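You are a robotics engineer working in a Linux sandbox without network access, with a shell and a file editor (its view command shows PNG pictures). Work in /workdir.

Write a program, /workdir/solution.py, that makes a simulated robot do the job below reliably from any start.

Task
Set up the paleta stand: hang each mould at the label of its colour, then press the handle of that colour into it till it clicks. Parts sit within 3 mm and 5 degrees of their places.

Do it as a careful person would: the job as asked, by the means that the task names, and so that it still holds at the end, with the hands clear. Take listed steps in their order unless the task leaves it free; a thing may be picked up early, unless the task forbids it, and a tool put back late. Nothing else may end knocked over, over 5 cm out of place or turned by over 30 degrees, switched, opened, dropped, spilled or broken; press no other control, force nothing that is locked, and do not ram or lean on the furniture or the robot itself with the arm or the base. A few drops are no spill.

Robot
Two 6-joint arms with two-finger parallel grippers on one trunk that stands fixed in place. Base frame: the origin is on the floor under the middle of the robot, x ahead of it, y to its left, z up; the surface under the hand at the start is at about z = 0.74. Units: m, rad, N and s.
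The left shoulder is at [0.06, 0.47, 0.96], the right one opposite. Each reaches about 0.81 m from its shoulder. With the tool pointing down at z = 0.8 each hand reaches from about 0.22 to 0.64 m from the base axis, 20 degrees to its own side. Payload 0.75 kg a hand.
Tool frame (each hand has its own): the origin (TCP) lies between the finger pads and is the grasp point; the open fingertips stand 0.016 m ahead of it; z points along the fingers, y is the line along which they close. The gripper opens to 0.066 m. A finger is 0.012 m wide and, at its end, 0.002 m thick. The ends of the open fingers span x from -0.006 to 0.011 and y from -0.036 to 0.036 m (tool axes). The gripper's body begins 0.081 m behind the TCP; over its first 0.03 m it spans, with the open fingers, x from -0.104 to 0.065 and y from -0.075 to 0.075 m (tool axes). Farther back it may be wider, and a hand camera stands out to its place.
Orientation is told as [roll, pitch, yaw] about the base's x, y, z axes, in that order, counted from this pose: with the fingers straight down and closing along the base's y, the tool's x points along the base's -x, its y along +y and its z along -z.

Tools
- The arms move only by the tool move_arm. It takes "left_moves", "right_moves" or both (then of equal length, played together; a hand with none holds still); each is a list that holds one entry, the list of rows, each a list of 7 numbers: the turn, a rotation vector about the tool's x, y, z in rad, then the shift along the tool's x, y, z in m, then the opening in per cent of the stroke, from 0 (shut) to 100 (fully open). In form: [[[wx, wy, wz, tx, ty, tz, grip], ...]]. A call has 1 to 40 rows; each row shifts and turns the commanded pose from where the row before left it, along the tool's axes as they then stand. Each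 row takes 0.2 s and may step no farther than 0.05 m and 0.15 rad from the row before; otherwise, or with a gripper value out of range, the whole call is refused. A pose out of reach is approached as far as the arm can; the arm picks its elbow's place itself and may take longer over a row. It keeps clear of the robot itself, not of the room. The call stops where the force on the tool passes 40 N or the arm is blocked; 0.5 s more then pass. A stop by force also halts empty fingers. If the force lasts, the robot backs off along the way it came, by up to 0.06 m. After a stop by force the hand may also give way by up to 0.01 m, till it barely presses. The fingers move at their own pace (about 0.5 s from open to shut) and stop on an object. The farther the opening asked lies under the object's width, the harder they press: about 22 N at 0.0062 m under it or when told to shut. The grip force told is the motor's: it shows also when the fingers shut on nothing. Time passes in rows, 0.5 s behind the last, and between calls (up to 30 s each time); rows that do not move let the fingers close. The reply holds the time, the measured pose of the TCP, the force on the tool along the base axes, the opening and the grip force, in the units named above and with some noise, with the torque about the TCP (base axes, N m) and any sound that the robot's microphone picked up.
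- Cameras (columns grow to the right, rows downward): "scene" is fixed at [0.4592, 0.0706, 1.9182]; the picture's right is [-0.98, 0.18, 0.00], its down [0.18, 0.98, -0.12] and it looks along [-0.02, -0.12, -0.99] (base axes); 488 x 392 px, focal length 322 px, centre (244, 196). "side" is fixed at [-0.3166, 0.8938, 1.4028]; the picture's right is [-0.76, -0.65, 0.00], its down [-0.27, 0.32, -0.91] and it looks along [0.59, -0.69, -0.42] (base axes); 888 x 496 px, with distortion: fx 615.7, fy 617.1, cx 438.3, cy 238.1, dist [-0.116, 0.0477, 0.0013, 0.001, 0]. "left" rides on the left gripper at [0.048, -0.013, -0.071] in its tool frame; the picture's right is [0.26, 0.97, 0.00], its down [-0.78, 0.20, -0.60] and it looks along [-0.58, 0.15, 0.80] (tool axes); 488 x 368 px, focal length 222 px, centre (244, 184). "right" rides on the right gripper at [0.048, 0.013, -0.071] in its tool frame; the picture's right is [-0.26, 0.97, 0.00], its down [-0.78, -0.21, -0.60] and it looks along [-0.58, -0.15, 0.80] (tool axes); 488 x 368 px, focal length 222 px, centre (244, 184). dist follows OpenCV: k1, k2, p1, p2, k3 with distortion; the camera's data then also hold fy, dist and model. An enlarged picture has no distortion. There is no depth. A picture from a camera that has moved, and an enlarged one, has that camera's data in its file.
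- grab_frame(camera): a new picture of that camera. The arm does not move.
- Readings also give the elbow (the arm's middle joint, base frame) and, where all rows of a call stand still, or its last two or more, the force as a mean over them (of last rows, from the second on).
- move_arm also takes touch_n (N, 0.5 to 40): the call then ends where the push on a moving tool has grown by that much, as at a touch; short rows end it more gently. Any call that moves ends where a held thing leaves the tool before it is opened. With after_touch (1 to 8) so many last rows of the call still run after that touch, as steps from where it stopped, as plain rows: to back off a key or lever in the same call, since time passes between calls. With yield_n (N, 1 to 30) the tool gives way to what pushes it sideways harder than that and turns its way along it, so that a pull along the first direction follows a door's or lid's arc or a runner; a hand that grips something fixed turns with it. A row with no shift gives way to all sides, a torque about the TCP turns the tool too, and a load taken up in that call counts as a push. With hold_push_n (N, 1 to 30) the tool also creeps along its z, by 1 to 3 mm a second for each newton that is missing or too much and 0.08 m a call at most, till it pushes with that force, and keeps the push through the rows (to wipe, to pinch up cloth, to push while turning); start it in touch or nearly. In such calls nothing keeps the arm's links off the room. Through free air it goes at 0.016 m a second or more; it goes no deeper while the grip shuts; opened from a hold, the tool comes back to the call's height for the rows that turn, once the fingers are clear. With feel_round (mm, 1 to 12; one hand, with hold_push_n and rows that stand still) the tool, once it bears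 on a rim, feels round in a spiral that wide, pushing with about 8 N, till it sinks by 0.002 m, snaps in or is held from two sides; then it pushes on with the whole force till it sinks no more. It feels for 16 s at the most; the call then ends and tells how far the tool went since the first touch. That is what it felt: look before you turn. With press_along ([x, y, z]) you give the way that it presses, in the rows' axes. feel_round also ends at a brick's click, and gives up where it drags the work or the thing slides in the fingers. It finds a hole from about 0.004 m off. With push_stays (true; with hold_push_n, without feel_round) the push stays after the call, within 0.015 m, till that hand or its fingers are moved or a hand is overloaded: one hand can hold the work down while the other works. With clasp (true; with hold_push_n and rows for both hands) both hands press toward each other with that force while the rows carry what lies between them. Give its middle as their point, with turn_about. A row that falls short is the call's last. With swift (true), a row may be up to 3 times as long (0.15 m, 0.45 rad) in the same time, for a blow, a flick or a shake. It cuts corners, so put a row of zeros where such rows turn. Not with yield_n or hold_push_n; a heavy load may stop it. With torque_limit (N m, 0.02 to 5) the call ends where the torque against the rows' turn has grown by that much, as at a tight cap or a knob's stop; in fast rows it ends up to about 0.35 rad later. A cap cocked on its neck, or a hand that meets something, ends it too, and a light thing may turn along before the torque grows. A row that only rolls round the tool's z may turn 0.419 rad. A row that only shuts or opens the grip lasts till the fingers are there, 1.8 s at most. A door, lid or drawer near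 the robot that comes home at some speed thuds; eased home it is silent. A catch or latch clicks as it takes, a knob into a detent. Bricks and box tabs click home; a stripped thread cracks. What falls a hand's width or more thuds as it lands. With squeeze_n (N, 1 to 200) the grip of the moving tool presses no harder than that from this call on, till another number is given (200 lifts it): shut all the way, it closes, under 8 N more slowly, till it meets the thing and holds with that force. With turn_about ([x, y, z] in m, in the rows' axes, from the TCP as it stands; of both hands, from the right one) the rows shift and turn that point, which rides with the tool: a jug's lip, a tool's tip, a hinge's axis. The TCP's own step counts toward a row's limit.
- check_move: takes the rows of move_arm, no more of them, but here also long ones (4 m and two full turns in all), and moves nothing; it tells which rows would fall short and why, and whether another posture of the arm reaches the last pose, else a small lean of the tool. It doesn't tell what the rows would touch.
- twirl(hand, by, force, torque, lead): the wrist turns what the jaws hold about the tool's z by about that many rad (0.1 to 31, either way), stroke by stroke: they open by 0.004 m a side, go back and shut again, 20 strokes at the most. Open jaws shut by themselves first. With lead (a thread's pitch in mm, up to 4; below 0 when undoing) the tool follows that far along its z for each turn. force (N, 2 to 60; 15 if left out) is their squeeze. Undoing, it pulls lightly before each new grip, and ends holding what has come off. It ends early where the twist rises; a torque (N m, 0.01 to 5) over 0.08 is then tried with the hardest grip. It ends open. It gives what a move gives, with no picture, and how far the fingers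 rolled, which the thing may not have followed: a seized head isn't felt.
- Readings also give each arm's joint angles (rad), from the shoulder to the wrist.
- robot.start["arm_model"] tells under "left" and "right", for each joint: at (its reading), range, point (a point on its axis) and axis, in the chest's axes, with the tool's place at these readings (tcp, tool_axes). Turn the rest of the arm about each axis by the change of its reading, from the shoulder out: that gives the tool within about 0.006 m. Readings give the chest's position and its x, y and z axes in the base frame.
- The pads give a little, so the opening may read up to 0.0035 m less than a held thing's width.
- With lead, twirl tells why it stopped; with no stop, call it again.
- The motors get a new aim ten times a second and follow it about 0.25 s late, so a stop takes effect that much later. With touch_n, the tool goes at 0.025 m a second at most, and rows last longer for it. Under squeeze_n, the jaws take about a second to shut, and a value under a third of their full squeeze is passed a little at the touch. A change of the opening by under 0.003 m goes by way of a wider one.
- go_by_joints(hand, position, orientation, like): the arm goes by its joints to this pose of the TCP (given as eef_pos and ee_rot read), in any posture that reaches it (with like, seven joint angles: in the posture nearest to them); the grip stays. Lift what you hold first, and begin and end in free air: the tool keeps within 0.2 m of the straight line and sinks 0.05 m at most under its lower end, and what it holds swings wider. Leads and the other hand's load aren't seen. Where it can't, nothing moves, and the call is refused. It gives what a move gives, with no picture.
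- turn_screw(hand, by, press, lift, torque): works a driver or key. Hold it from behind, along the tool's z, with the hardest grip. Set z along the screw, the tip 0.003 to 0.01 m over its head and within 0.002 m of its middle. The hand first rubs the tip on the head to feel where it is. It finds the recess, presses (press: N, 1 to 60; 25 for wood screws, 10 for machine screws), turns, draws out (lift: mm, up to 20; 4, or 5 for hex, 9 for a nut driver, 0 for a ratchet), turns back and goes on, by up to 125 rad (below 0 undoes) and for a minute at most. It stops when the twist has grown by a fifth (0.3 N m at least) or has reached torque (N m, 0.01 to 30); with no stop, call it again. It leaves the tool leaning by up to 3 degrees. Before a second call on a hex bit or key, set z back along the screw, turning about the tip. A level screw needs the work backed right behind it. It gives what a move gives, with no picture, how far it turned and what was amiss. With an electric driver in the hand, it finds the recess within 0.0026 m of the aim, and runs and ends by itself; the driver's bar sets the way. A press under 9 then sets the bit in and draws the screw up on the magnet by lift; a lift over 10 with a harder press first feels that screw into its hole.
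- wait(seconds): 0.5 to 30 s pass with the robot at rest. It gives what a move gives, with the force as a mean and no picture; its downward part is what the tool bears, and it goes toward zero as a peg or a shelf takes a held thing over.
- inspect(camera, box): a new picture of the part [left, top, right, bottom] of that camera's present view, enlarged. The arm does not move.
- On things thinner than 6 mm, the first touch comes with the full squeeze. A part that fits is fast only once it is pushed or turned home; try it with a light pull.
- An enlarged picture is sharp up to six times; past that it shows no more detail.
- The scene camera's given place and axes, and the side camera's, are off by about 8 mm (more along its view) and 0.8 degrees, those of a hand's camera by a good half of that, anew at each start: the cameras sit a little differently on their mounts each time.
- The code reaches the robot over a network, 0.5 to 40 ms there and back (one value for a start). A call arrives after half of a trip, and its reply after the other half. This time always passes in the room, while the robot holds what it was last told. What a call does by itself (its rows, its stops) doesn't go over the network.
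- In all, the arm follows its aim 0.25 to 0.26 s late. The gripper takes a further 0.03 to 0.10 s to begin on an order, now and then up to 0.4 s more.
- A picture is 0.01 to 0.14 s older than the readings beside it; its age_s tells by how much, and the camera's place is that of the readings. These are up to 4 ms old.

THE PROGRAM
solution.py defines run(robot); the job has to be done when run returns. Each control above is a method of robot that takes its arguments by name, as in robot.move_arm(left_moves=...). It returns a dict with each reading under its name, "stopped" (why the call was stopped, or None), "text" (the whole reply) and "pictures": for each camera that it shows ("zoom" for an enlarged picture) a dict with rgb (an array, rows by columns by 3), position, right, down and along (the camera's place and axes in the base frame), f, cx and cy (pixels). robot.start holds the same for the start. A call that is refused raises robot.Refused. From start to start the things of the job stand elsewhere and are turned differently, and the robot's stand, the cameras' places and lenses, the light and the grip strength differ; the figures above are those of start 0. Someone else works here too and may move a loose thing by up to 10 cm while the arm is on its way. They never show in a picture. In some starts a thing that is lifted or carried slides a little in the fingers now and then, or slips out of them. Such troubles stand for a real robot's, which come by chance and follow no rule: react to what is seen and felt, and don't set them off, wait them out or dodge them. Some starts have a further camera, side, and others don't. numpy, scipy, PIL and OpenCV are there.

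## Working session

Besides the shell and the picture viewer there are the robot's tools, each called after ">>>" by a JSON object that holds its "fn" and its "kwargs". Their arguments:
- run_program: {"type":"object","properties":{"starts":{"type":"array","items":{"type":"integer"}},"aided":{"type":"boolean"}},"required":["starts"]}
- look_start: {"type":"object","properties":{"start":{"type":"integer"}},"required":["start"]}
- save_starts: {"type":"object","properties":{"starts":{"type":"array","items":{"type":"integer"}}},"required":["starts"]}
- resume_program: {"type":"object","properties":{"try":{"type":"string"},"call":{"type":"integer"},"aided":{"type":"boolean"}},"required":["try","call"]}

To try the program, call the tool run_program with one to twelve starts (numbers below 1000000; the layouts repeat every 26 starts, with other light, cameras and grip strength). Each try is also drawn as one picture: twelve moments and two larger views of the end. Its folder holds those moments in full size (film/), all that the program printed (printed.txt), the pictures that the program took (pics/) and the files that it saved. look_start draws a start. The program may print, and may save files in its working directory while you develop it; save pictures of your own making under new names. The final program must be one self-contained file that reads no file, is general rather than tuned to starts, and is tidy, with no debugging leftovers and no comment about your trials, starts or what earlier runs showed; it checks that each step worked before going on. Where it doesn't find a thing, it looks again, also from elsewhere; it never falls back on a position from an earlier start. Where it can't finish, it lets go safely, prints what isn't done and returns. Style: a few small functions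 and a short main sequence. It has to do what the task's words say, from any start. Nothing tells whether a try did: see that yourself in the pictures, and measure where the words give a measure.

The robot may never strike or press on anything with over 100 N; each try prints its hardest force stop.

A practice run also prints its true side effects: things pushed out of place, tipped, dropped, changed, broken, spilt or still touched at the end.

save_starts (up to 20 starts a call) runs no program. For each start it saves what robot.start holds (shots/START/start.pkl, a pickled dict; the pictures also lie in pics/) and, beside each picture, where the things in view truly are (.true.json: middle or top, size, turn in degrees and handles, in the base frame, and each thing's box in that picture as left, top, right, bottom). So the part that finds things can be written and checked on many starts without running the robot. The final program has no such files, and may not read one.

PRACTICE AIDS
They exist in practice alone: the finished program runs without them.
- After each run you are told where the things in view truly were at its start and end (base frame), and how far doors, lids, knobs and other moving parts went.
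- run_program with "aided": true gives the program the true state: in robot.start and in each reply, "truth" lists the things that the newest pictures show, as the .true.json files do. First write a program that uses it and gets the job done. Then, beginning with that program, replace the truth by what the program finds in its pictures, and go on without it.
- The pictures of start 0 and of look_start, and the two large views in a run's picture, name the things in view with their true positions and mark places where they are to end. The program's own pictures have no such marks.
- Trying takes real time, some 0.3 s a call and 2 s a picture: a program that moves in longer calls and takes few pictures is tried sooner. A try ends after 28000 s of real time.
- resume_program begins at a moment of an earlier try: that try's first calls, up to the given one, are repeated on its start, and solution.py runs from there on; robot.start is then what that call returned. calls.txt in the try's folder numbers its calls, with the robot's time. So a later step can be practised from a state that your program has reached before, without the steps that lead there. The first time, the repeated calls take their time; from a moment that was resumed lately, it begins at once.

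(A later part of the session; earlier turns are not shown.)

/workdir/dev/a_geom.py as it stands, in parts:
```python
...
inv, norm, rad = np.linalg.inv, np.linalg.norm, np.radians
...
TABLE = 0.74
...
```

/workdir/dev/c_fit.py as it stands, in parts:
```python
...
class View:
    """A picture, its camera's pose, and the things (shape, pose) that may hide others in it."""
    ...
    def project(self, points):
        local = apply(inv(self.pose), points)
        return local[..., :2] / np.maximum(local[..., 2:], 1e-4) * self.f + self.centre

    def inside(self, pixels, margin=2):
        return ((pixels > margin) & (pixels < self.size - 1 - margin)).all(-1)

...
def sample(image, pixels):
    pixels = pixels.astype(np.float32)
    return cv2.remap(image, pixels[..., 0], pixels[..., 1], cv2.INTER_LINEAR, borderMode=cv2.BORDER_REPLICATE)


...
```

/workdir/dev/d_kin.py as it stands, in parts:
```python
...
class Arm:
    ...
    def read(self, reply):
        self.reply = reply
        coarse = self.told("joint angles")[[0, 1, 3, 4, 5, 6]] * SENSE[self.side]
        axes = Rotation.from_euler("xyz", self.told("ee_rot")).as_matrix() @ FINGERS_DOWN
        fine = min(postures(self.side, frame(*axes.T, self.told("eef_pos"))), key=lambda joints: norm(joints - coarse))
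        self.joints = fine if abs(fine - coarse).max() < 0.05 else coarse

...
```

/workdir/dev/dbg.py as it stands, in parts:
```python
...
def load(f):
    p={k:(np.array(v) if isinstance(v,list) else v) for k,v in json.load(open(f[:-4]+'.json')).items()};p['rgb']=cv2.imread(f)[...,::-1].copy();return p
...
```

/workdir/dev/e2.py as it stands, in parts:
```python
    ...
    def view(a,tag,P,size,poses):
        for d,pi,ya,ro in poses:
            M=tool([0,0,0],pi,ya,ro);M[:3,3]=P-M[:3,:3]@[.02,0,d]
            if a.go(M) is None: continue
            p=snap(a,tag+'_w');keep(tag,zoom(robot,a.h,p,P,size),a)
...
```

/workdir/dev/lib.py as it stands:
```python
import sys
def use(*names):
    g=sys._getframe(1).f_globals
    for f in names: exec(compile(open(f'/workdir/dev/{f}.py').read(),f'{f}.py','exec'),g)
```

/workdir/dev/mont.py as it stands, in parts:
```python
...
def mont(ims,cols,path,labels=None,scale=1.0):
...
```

View /workdir/tmp/ov0.png

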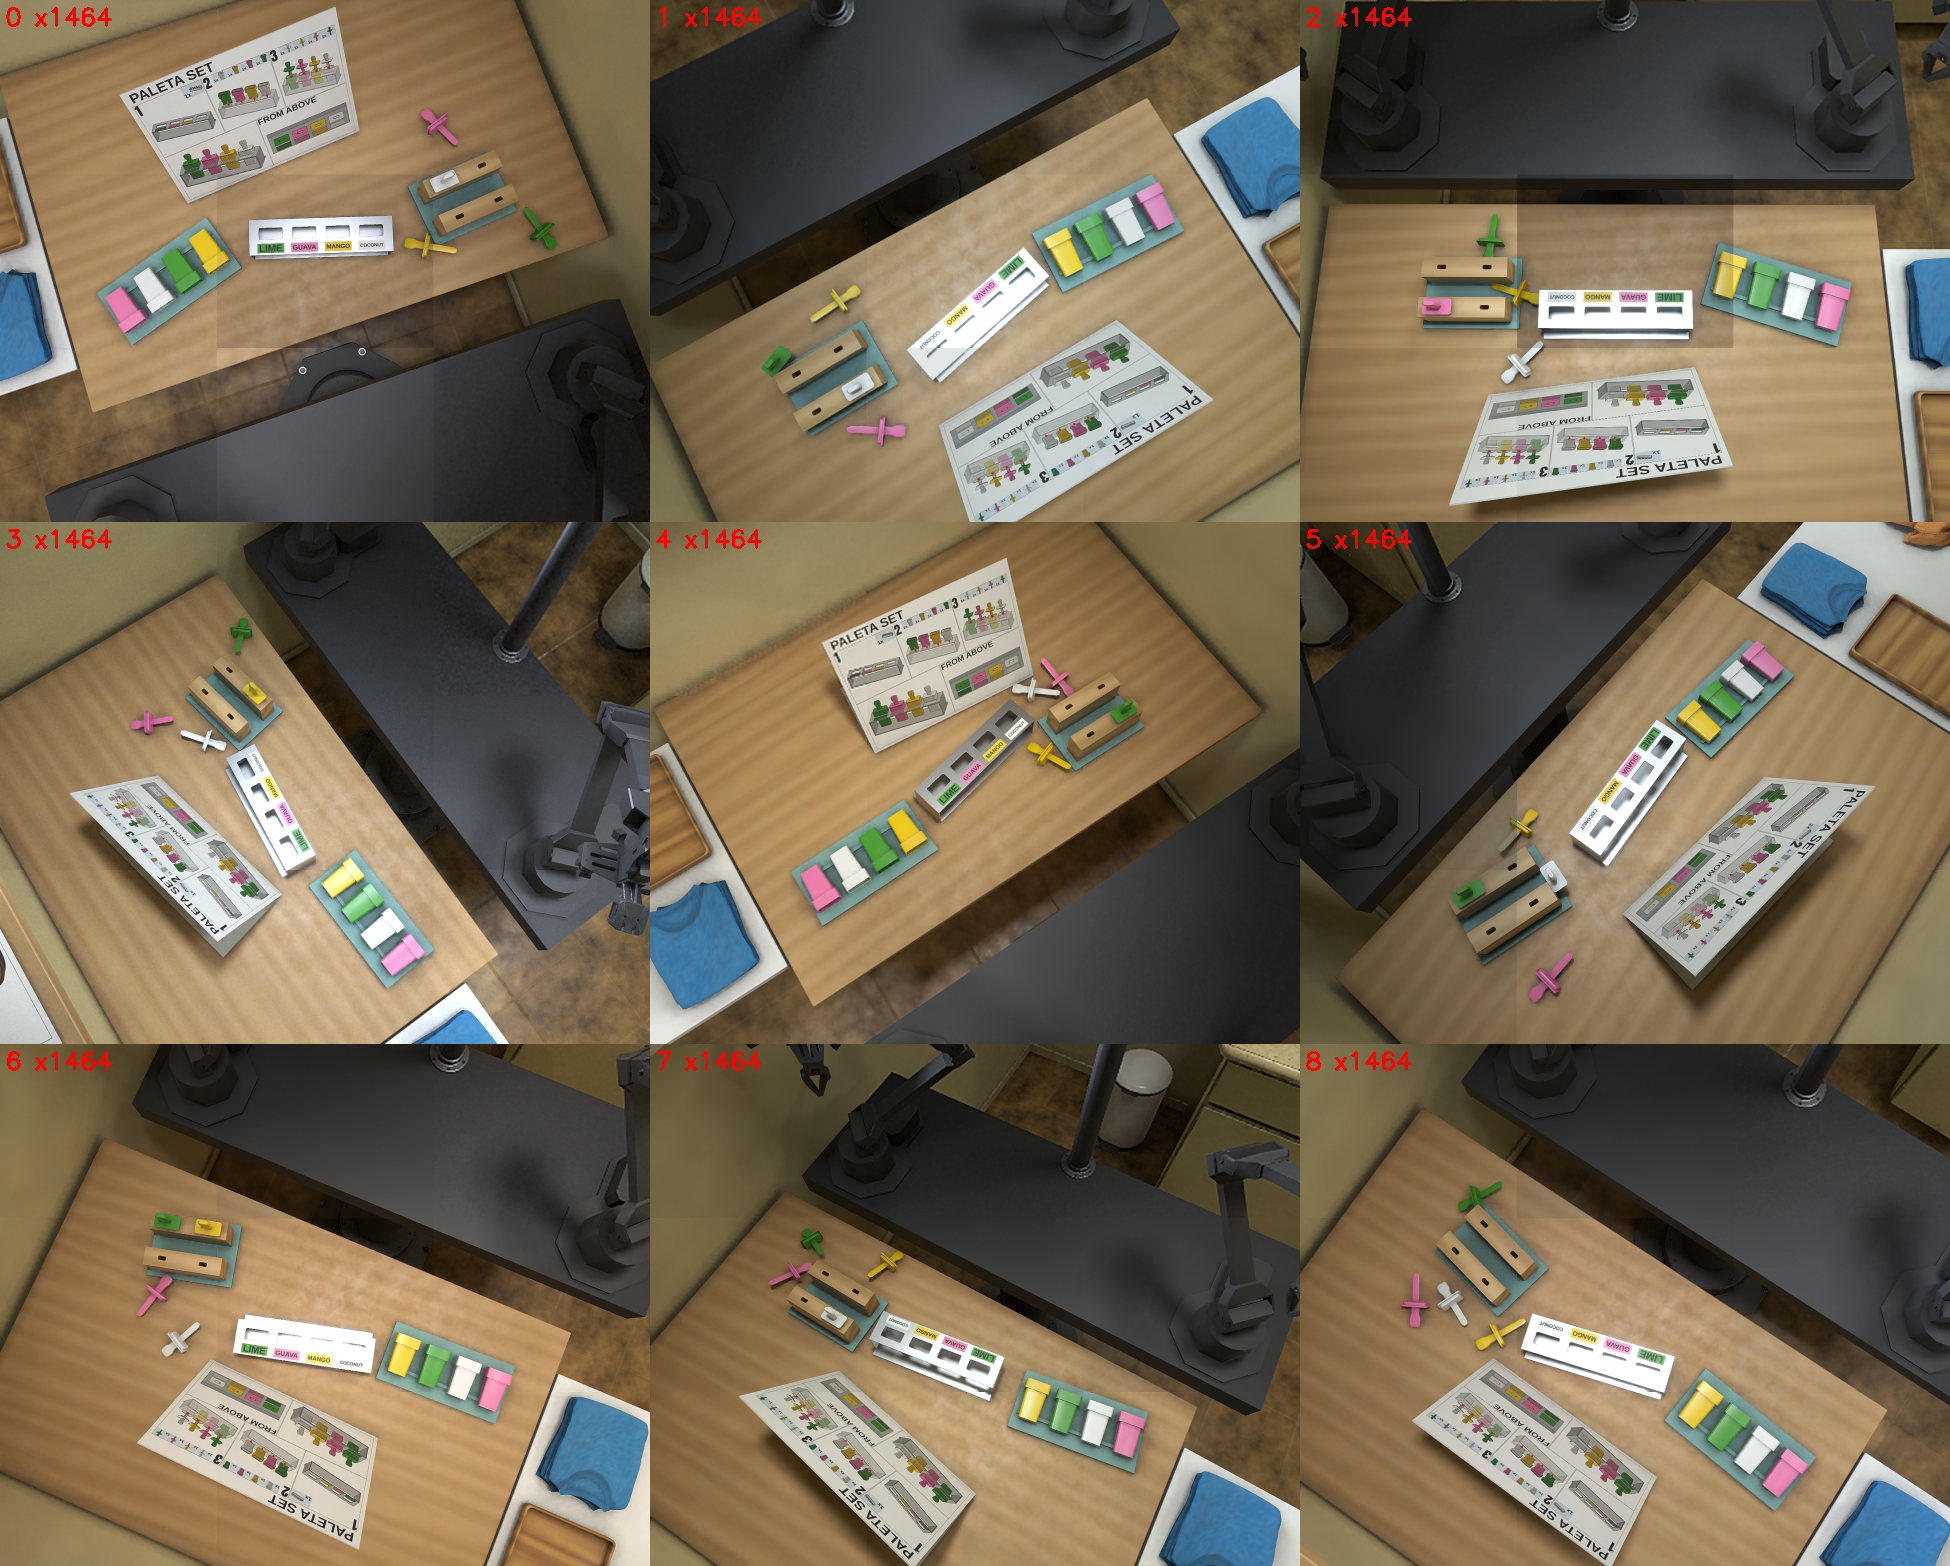

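View /workdir/tmp/ov1.png

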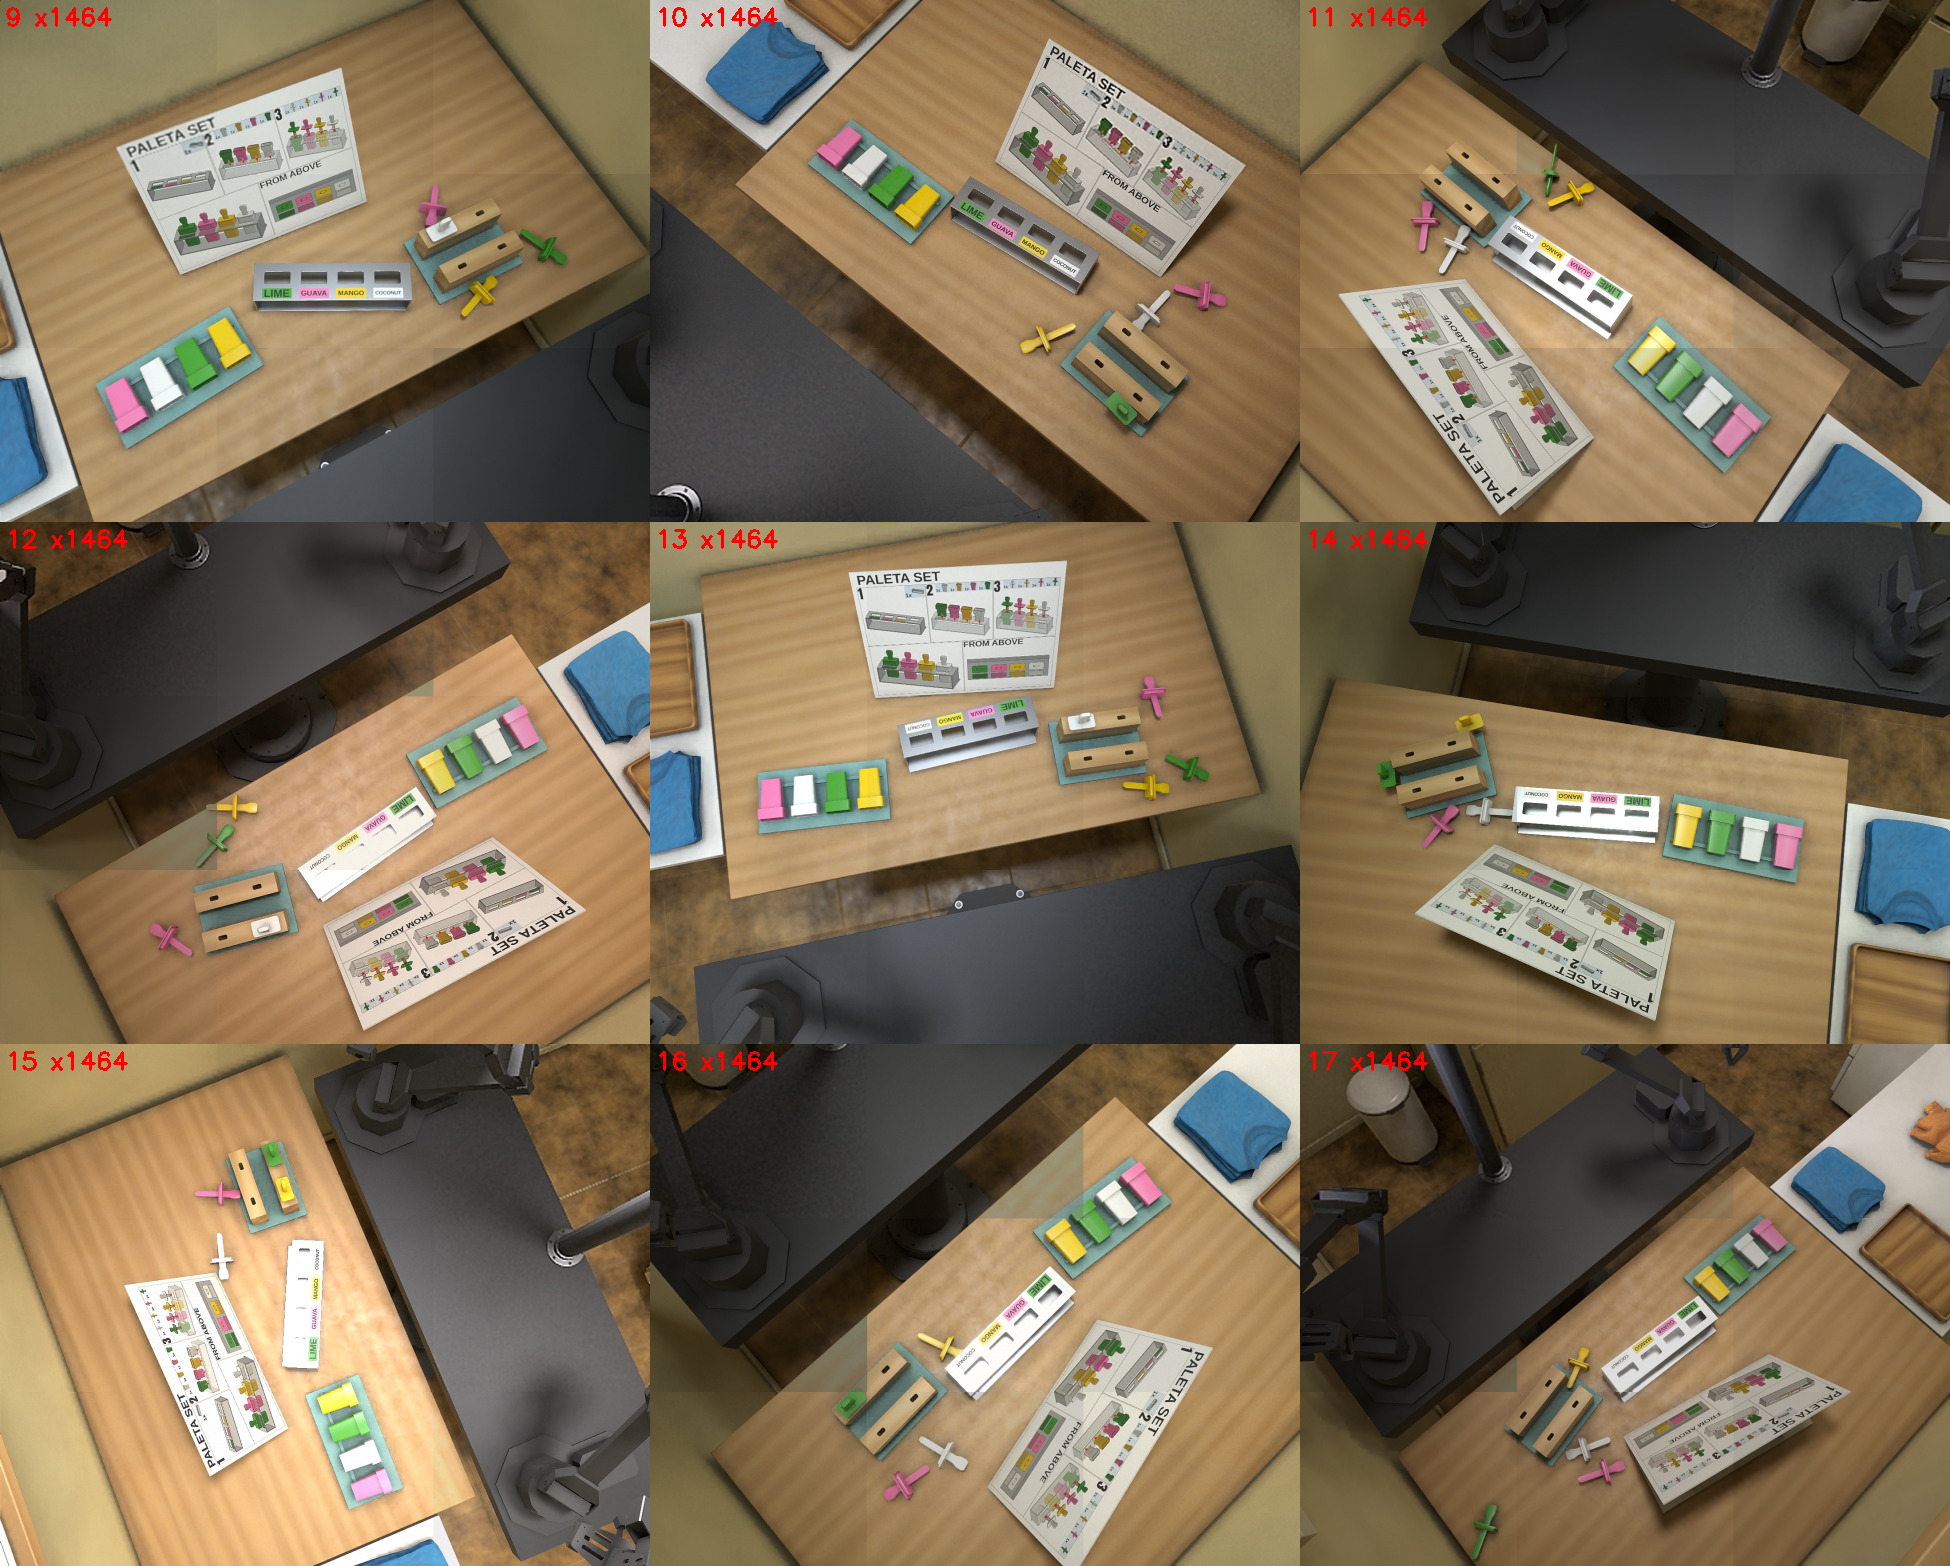

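View /workdir/tmp/ov2.png

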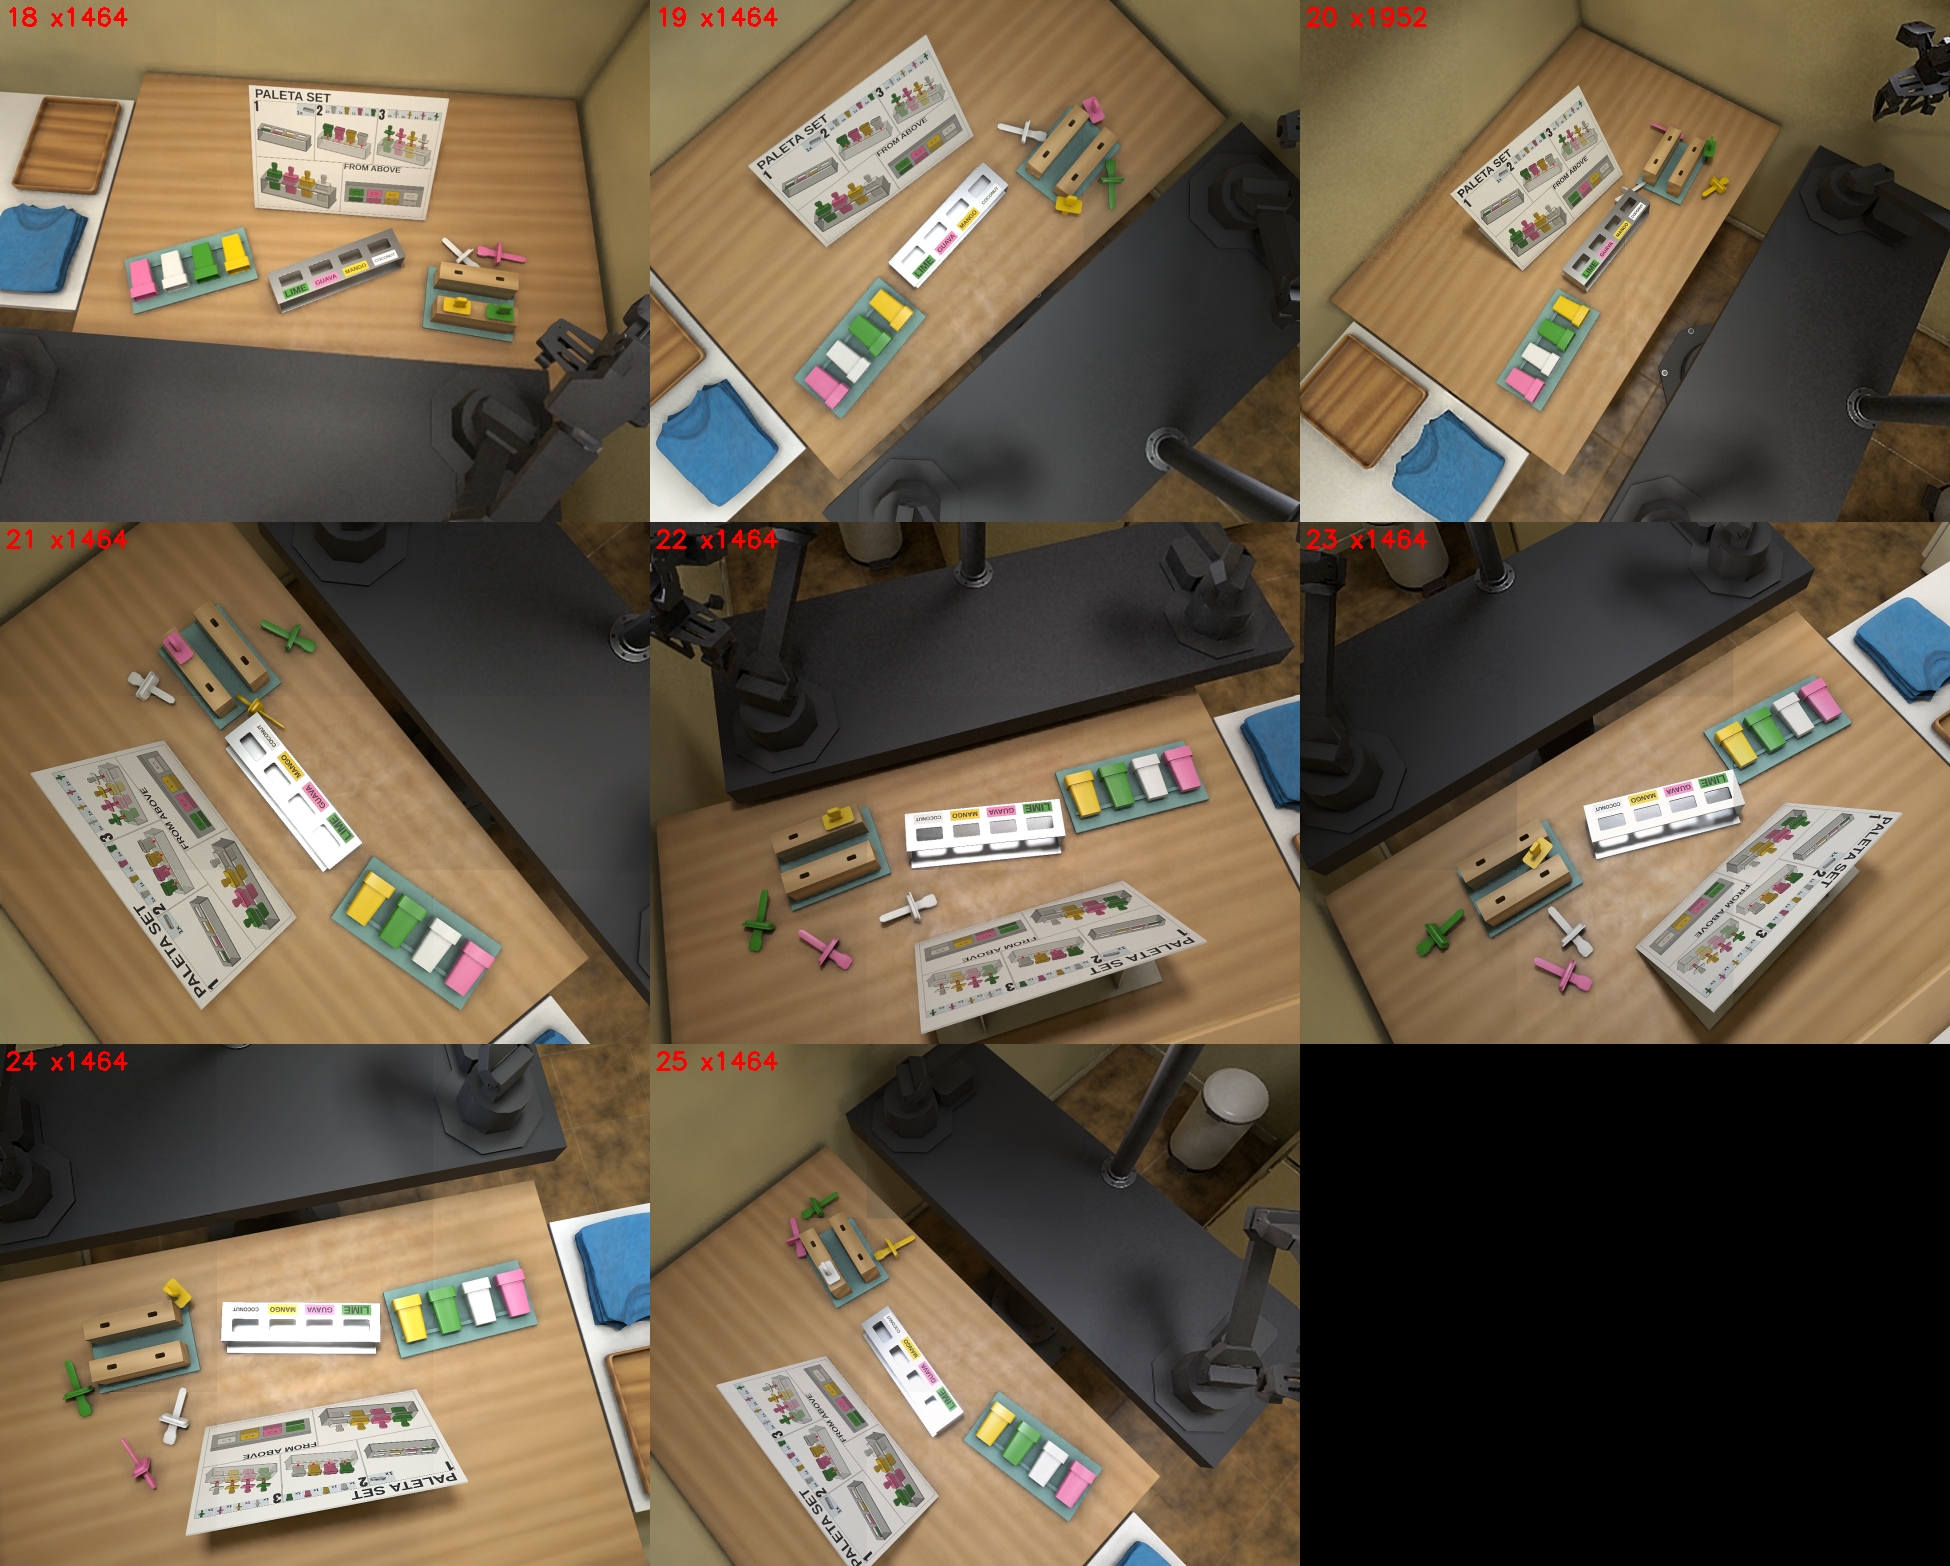

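```bash
cd /workdir/dev; cat > t_tab.py <<'E'
from lib import use
use('a_geom','b_shapes','c_fit','dbg')
files={int(f[-12:-10])%26:f for f in glob.glob('/workdir/runs/01[456]*/scene.pkl')}
FRONT=[.32,.24,.22,.24,.30,.19,.24,.2,.22,.24,.29,.18,.29,.28,.29,.23,.31,.23,.2,.18,.28,.2,.21,.22,.2,.23]
RIGHT=[-.69,-.7,-.6,-.62,-.63,-.74,-.7,-.68,-.68,-.68,-.78,-.68,-.62,-.62,-.7,-.75,-.75,-.66,-.75,-.7,-.64,-.78,-.7,-.65,-.7,-.63]
def table_edges(view):
    xs, ys = np.arange(0.12, 0.8, 0.005), np.arange(-0.9, 0.75, 0.005)
    pixels = view.project(np.stack(np.broadcast_arrays(xs[:, None], ys, TABLE), -1))
    rgb, seen = np.log(sample(view.rgb, pixels) + 0.03), view.inside(pixels)
    def steps(rgb, seen):
        change = norm(rgb[3:] - rgb[:-3], axis=2) * seen[3:] * seen[:-3]
        return np.pad(np.minimum(change, 0.4).mean(1), (2, 1))
    across = steps(rgb[:, abs(ys+.1) < 0.45], seen[:, abs(ys+.1) < 0.45])
    along = steps(rgb[xs > 0.33].swapaxes(0, 1), seen[xs > 0.33].T)
    front = xs[xs < 0.36][across[xs<.36] > 0.6*across.max()].max()
    return front, ys[ys<-.5][along[ys<-.5].argmax()], ys[ys>.3][along[ys>.3].argmax()],rgb*seen[...,None],along
ims=[]
for s in range(26):
    v=View(pickle.load(open(files[s],'rb'))['scene'])
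    f,r,l,im,al=table_edges(v);print(s,'%.3f %.2f | %.3f %.2f | %.3f %.3f'%(f,FRONT[s],r,RIGHT[s],l,l-r),al[:80].max().round(2),al[-90:].max().round(2))
    im=(np.exp(im).clip(0,1)*255).astype('u1').copy();im[int((f-.12)/.005),::4]=255,0,0;im[::4,int((r+.9)/.005)]=255,0,0;im[::4,int((l+.9)/.005)]=255,0,0;ims.append(im[::-1,::-1].copy())
mont(ims,5,'/workdir/tmp/a.png')
E
python3 t_tab.py
```

```text
0 0.300 0.32 | -0.695 -0.69 | 0.515 1.210 0.4 0.4
1 0.250 0.24 | -0.680 -0.70 | 0.505 1.185 0.22 0.4
2 0.210 0.22 | -0.620 -0.60 | 0.590 1.210 0.26 0.4
3 0.250 0.24 | -0.685 -0.62 | 0.530 1.215 0.4 0.2
4 0.290 0.30 | -0.665 -0.63 | 0.550 1.215 0.4 0.4
5 0.355 0.19 | -0.525 -0.74 | 0.450 0.975 0.12 0.4
6 0.260 0.24 | -0.680 -0.70 | 0.525 1.205 0.4 0.4
7 0.345 0.20 | -0.675 -0.68 | 0.520 1.195 0.32 0.2
8 0.250 0.22 | -0.655 -0.68 | 0.525 1.180 0.3 0.25
9 0.260 0.24 | -0.715 -0.68 | 0.510 1.225 0.4 0.4
10 0.310 0.29 | -0.550 -0.78 | 0.415 0.965 0.16 0.4
11 0.355 0.18 | -0.665 -0.68 | 0.515 1.180 0.23 0.18
12 0.315 0.29 | -0.625 -0.62 | 0.560 1.185 0.27 0.4
13 0.300 0.28 | -0.655 -0.62 | 0.580 1.235 0.4 0.4
14 0.285 0.29 | -0.770 -0.70 | 0.415 1.185 0.18 0.4
15 0.215 0.23 | -0.725 -0.75 | 0.465 1.190 0.4 0.23
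16 0.295 0.31 | -0.760 -0.75 | 0.440 1.200 0.21 0.4
17 0.240 0.23 | -0.660 -0.66 | 0.535 1.195 0.17 0.4
18 0.355 0.20 | -0.785 -0.75 | 0.410 1.195 0.4 0.4
19 0.205 0.18 | -0.615 -0.70 | 0.585 1.200 0.22 0.4
20 0.300 0.28 | -0.665 -0.64 | 0.530 1.195 0.4 0.4
21 0.225 0.20 | -0.765 -0.78 | 0.430 1.195 0.28 0.11
22 0.340 0.21 | -0.770 -0.70 | 0.420 1.190 0.22 0.27
23 0.355 0.22 | -0.610 -0.65 | 0.580 1.190 0.14 0.3
24 0.210 0.20 | -0.505 -0.70 | 0.535 1.040 0.04 0.4
25 0.250 0.23 | -0.640 -0.63 | 0.560 1.200 0.4 0.15
```

View /workdir/tmp/a.png

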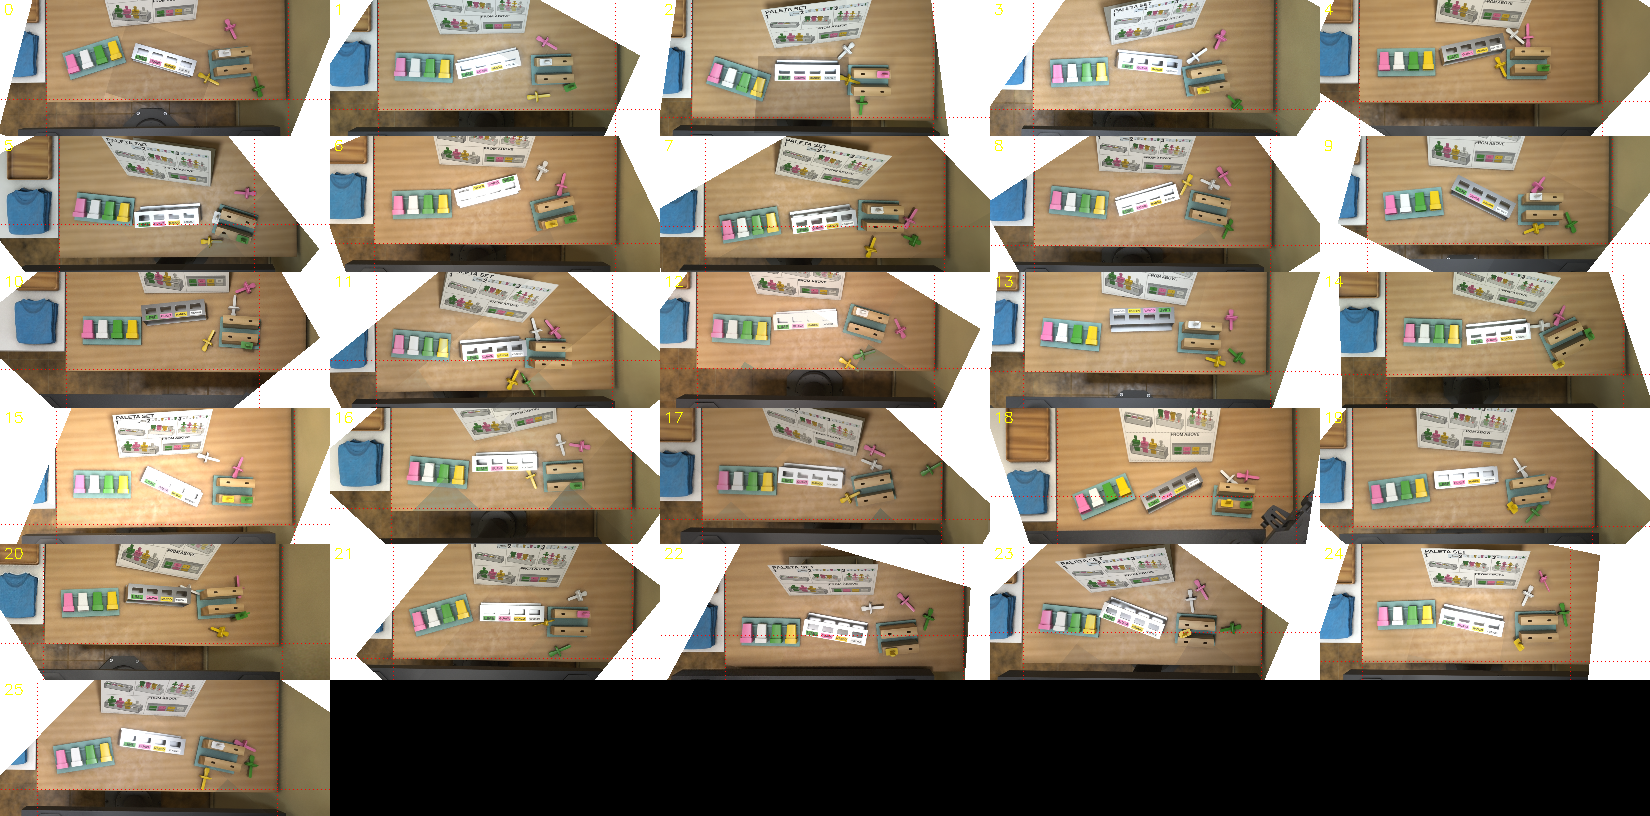

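```bash
cd /workdir/dev; python3 - <<'E'
s=open('t_tab.py').read()
a=s.index('def table_edges');b=s.index('ims=[]')
s=s[:a]+'''TABLE_LENGTH=1.2
def table_edges(view):
    """Where the table's front edge and its right end lie."""
    xs, ys = np.arange(0.15, 0.8, 0.005), np.arange(-0.9, 0.75, 0.005)
    pixels = view.project(np.stack(np.broadcast_arrays(xs[:, None], ys, TABLE), -1))
    rgb, seen = np.log(sample(view.rgb, pixels) + 0.03), view.inside(pixels)
    red = np.median(rgb[:, abs(ys + 0.1) < 0.35, 0], axis=1)
    front = xs[(xs < 0.4) & (red < np.median(red[xs > 0.3]) - 0.35)].max(initial=0.18)
    change = np.minimum(norm(rgb[:, 4:] - rgb[:, :-4], axis=2), 0.25) * seen[:, 4:] * seen[:, :-4]
    steps, span = change[xs > front].sum(0) / (seen[xs > front, 2:-2].sum(0) + 10), round(TABLE_LENGTH / 0.005)
    return front, ys[2 + (steps[:-span] + steps[span:]).argmax()]
for s in range(26):
    v=View(pickle.load(open(files[s],'rb'))['scene']);f,r=table_edges(v);print(s,'%.3f %.2f | %.3f %.2f'%(f,FRONT[s],r,RIGHT[s]),end=' ; ')
'''
open('t_tab.py','w').write(s)
E
python3 t_tab.py
```

```text
0 0.290 0.32 | -0.680 -0.69 ; 1 0.240 0.24 | -0.690 -0.70 ; 2 0.200 0.22 | -0.615 -0.60 ; 3 0.240 0.24 | -0.670 -0.62 ; 4 0.280 0.30 | -0.655 -0.63 ; 5 0.190 0.19 | -0.740 -0.74 ; 6 0.250 0.24 | -0.680 -0.70 ; 7 0.385 0.20 | -0.685 -0.68 ; 8 0.240 0.22 | -0.665 -0.68 ; 9 0.250 0.24 | -0.685 -0.68 ; 10 0.300 0.29 | -0.770 -0.78 ; 11 0.200 0.18 | -0.675 -0.68 ; 12 0.310 0.29 | -0.645 -0.62 ; 13 0.285 0.28 | -0.625 -0.62 ; 14 0.275 0.29 | -0.775 -0.70 ; 15 0.200 0.23 | -0.730 -0.75 ; 16 0.280 0.31 | -0.760 -0.75 ; 17 0.225 0.23 | -0.660 -0.66 ; 18 0.185 0.20 | -0.795 -0.75 ; 19 0.195 0.18 | -0.615 -0.70 ; 20 0.290 0.28 | -0.675 -0.64 ; 21 0.215 0.20 | -0.765 -0.78 ; 22 0.395 0.21 |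 -0.770 -0.70 ; 23 0.195 0.22 | -0.615 -0.65 ; 24 0.200 0.20 | -0.670 -0.70 ; 25 0.240 0.23 | -0.635 -0.63 ; 
```

```bash
cd /workdir/dev; python3 - <<'E'
s=open('t_tab.py').read()
s=s.replace('''    rgb, seen = np.log(sample(view.rgb, pixels) + 0.03), view.inside(pixels)
    red = np.median(rgb[:, abs(ys + 0.1) < 0.35, 0], axis=1)
    front = xs[(xs < 0.4) & (red < np.median(red[xs > 0.3]) - 0.35)].max(initial=0.18)
    change = np.minimum(norm(rgb[:, 4:] - rgb[:, :-4], axis=2), 0.25)''','''    rgb, seen = sample(view.rgb, pixels) + 0.03, view.inside(pixels)
    warmth = np.median((rgb[..., 0] - rgb[..., 2])[:, abs(ys + 0.1) < 0.45], axis=1)
    front = xs[(warmth > 0.7 * np.percentile(warmth, 75)).argmax()]
    change = np.minimum(norm(np.log(rgb[:, 4:] / rgb[:, :-4]), axis=2), 0.25)''')
open('t_tab.py','w').write(s)
E
python3 t_tab.py
```

```text
0 0.295 0.32 | -0.680 -0.69 ; 1 0.245 0.24 | -0.690 -0.70 ; 2 0.200 0.22 | -0.615 -0.60 ; 3 0.240 0.24 | -0.670 -0.62 ; 4 0.285 0.30 | -0.655 -0.63 ; 5 0.195 0.19 | -0.740 -0.74 ; 6 0.255 0.24 | -0.680 -0.70 ; 7 0.190 0.20 | -0.675 -0.68 ; 8 0.245 0.22 | -0.665 -0.68 ; 9 0.255 0.24 | -0.685 -0.68 ; 10 0.300 0.29 | -0.770 -0.78 ; 11 0.205 0.18 | -0.675 -0.68 ; 12 0.310 0.29 | -0.645 -0.62 ; 13 0.290 0.28 | -0.625 -0.62 ; 14 0.280 0.29 | -0.775 -0.70 ; 15 0.205 0.23 | -0.730 -0.75 ; 16 0.285 0.31 | -0.760 -0.75 ; 17 0.230 0.23 | -0.655 -0.66 ; 18 0.195 0.20 | -0.795 -0.75 ; 19 0.200 0.18 | -0.615 -0.70 ; 20 0.290 0.28 | -0.675 -0.64 ; 21 0.220 0.20 | -0.765 -0.78 ; 22 0.190 0.21 | -0.770 -0.70 ; 23 0.195 0.22 | -0.615 -0.65 ; 24 0.200 0.20 | -0.670 -0.70 ; 25 0.240 0.23 | -0.635 -0.63 ; 
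```

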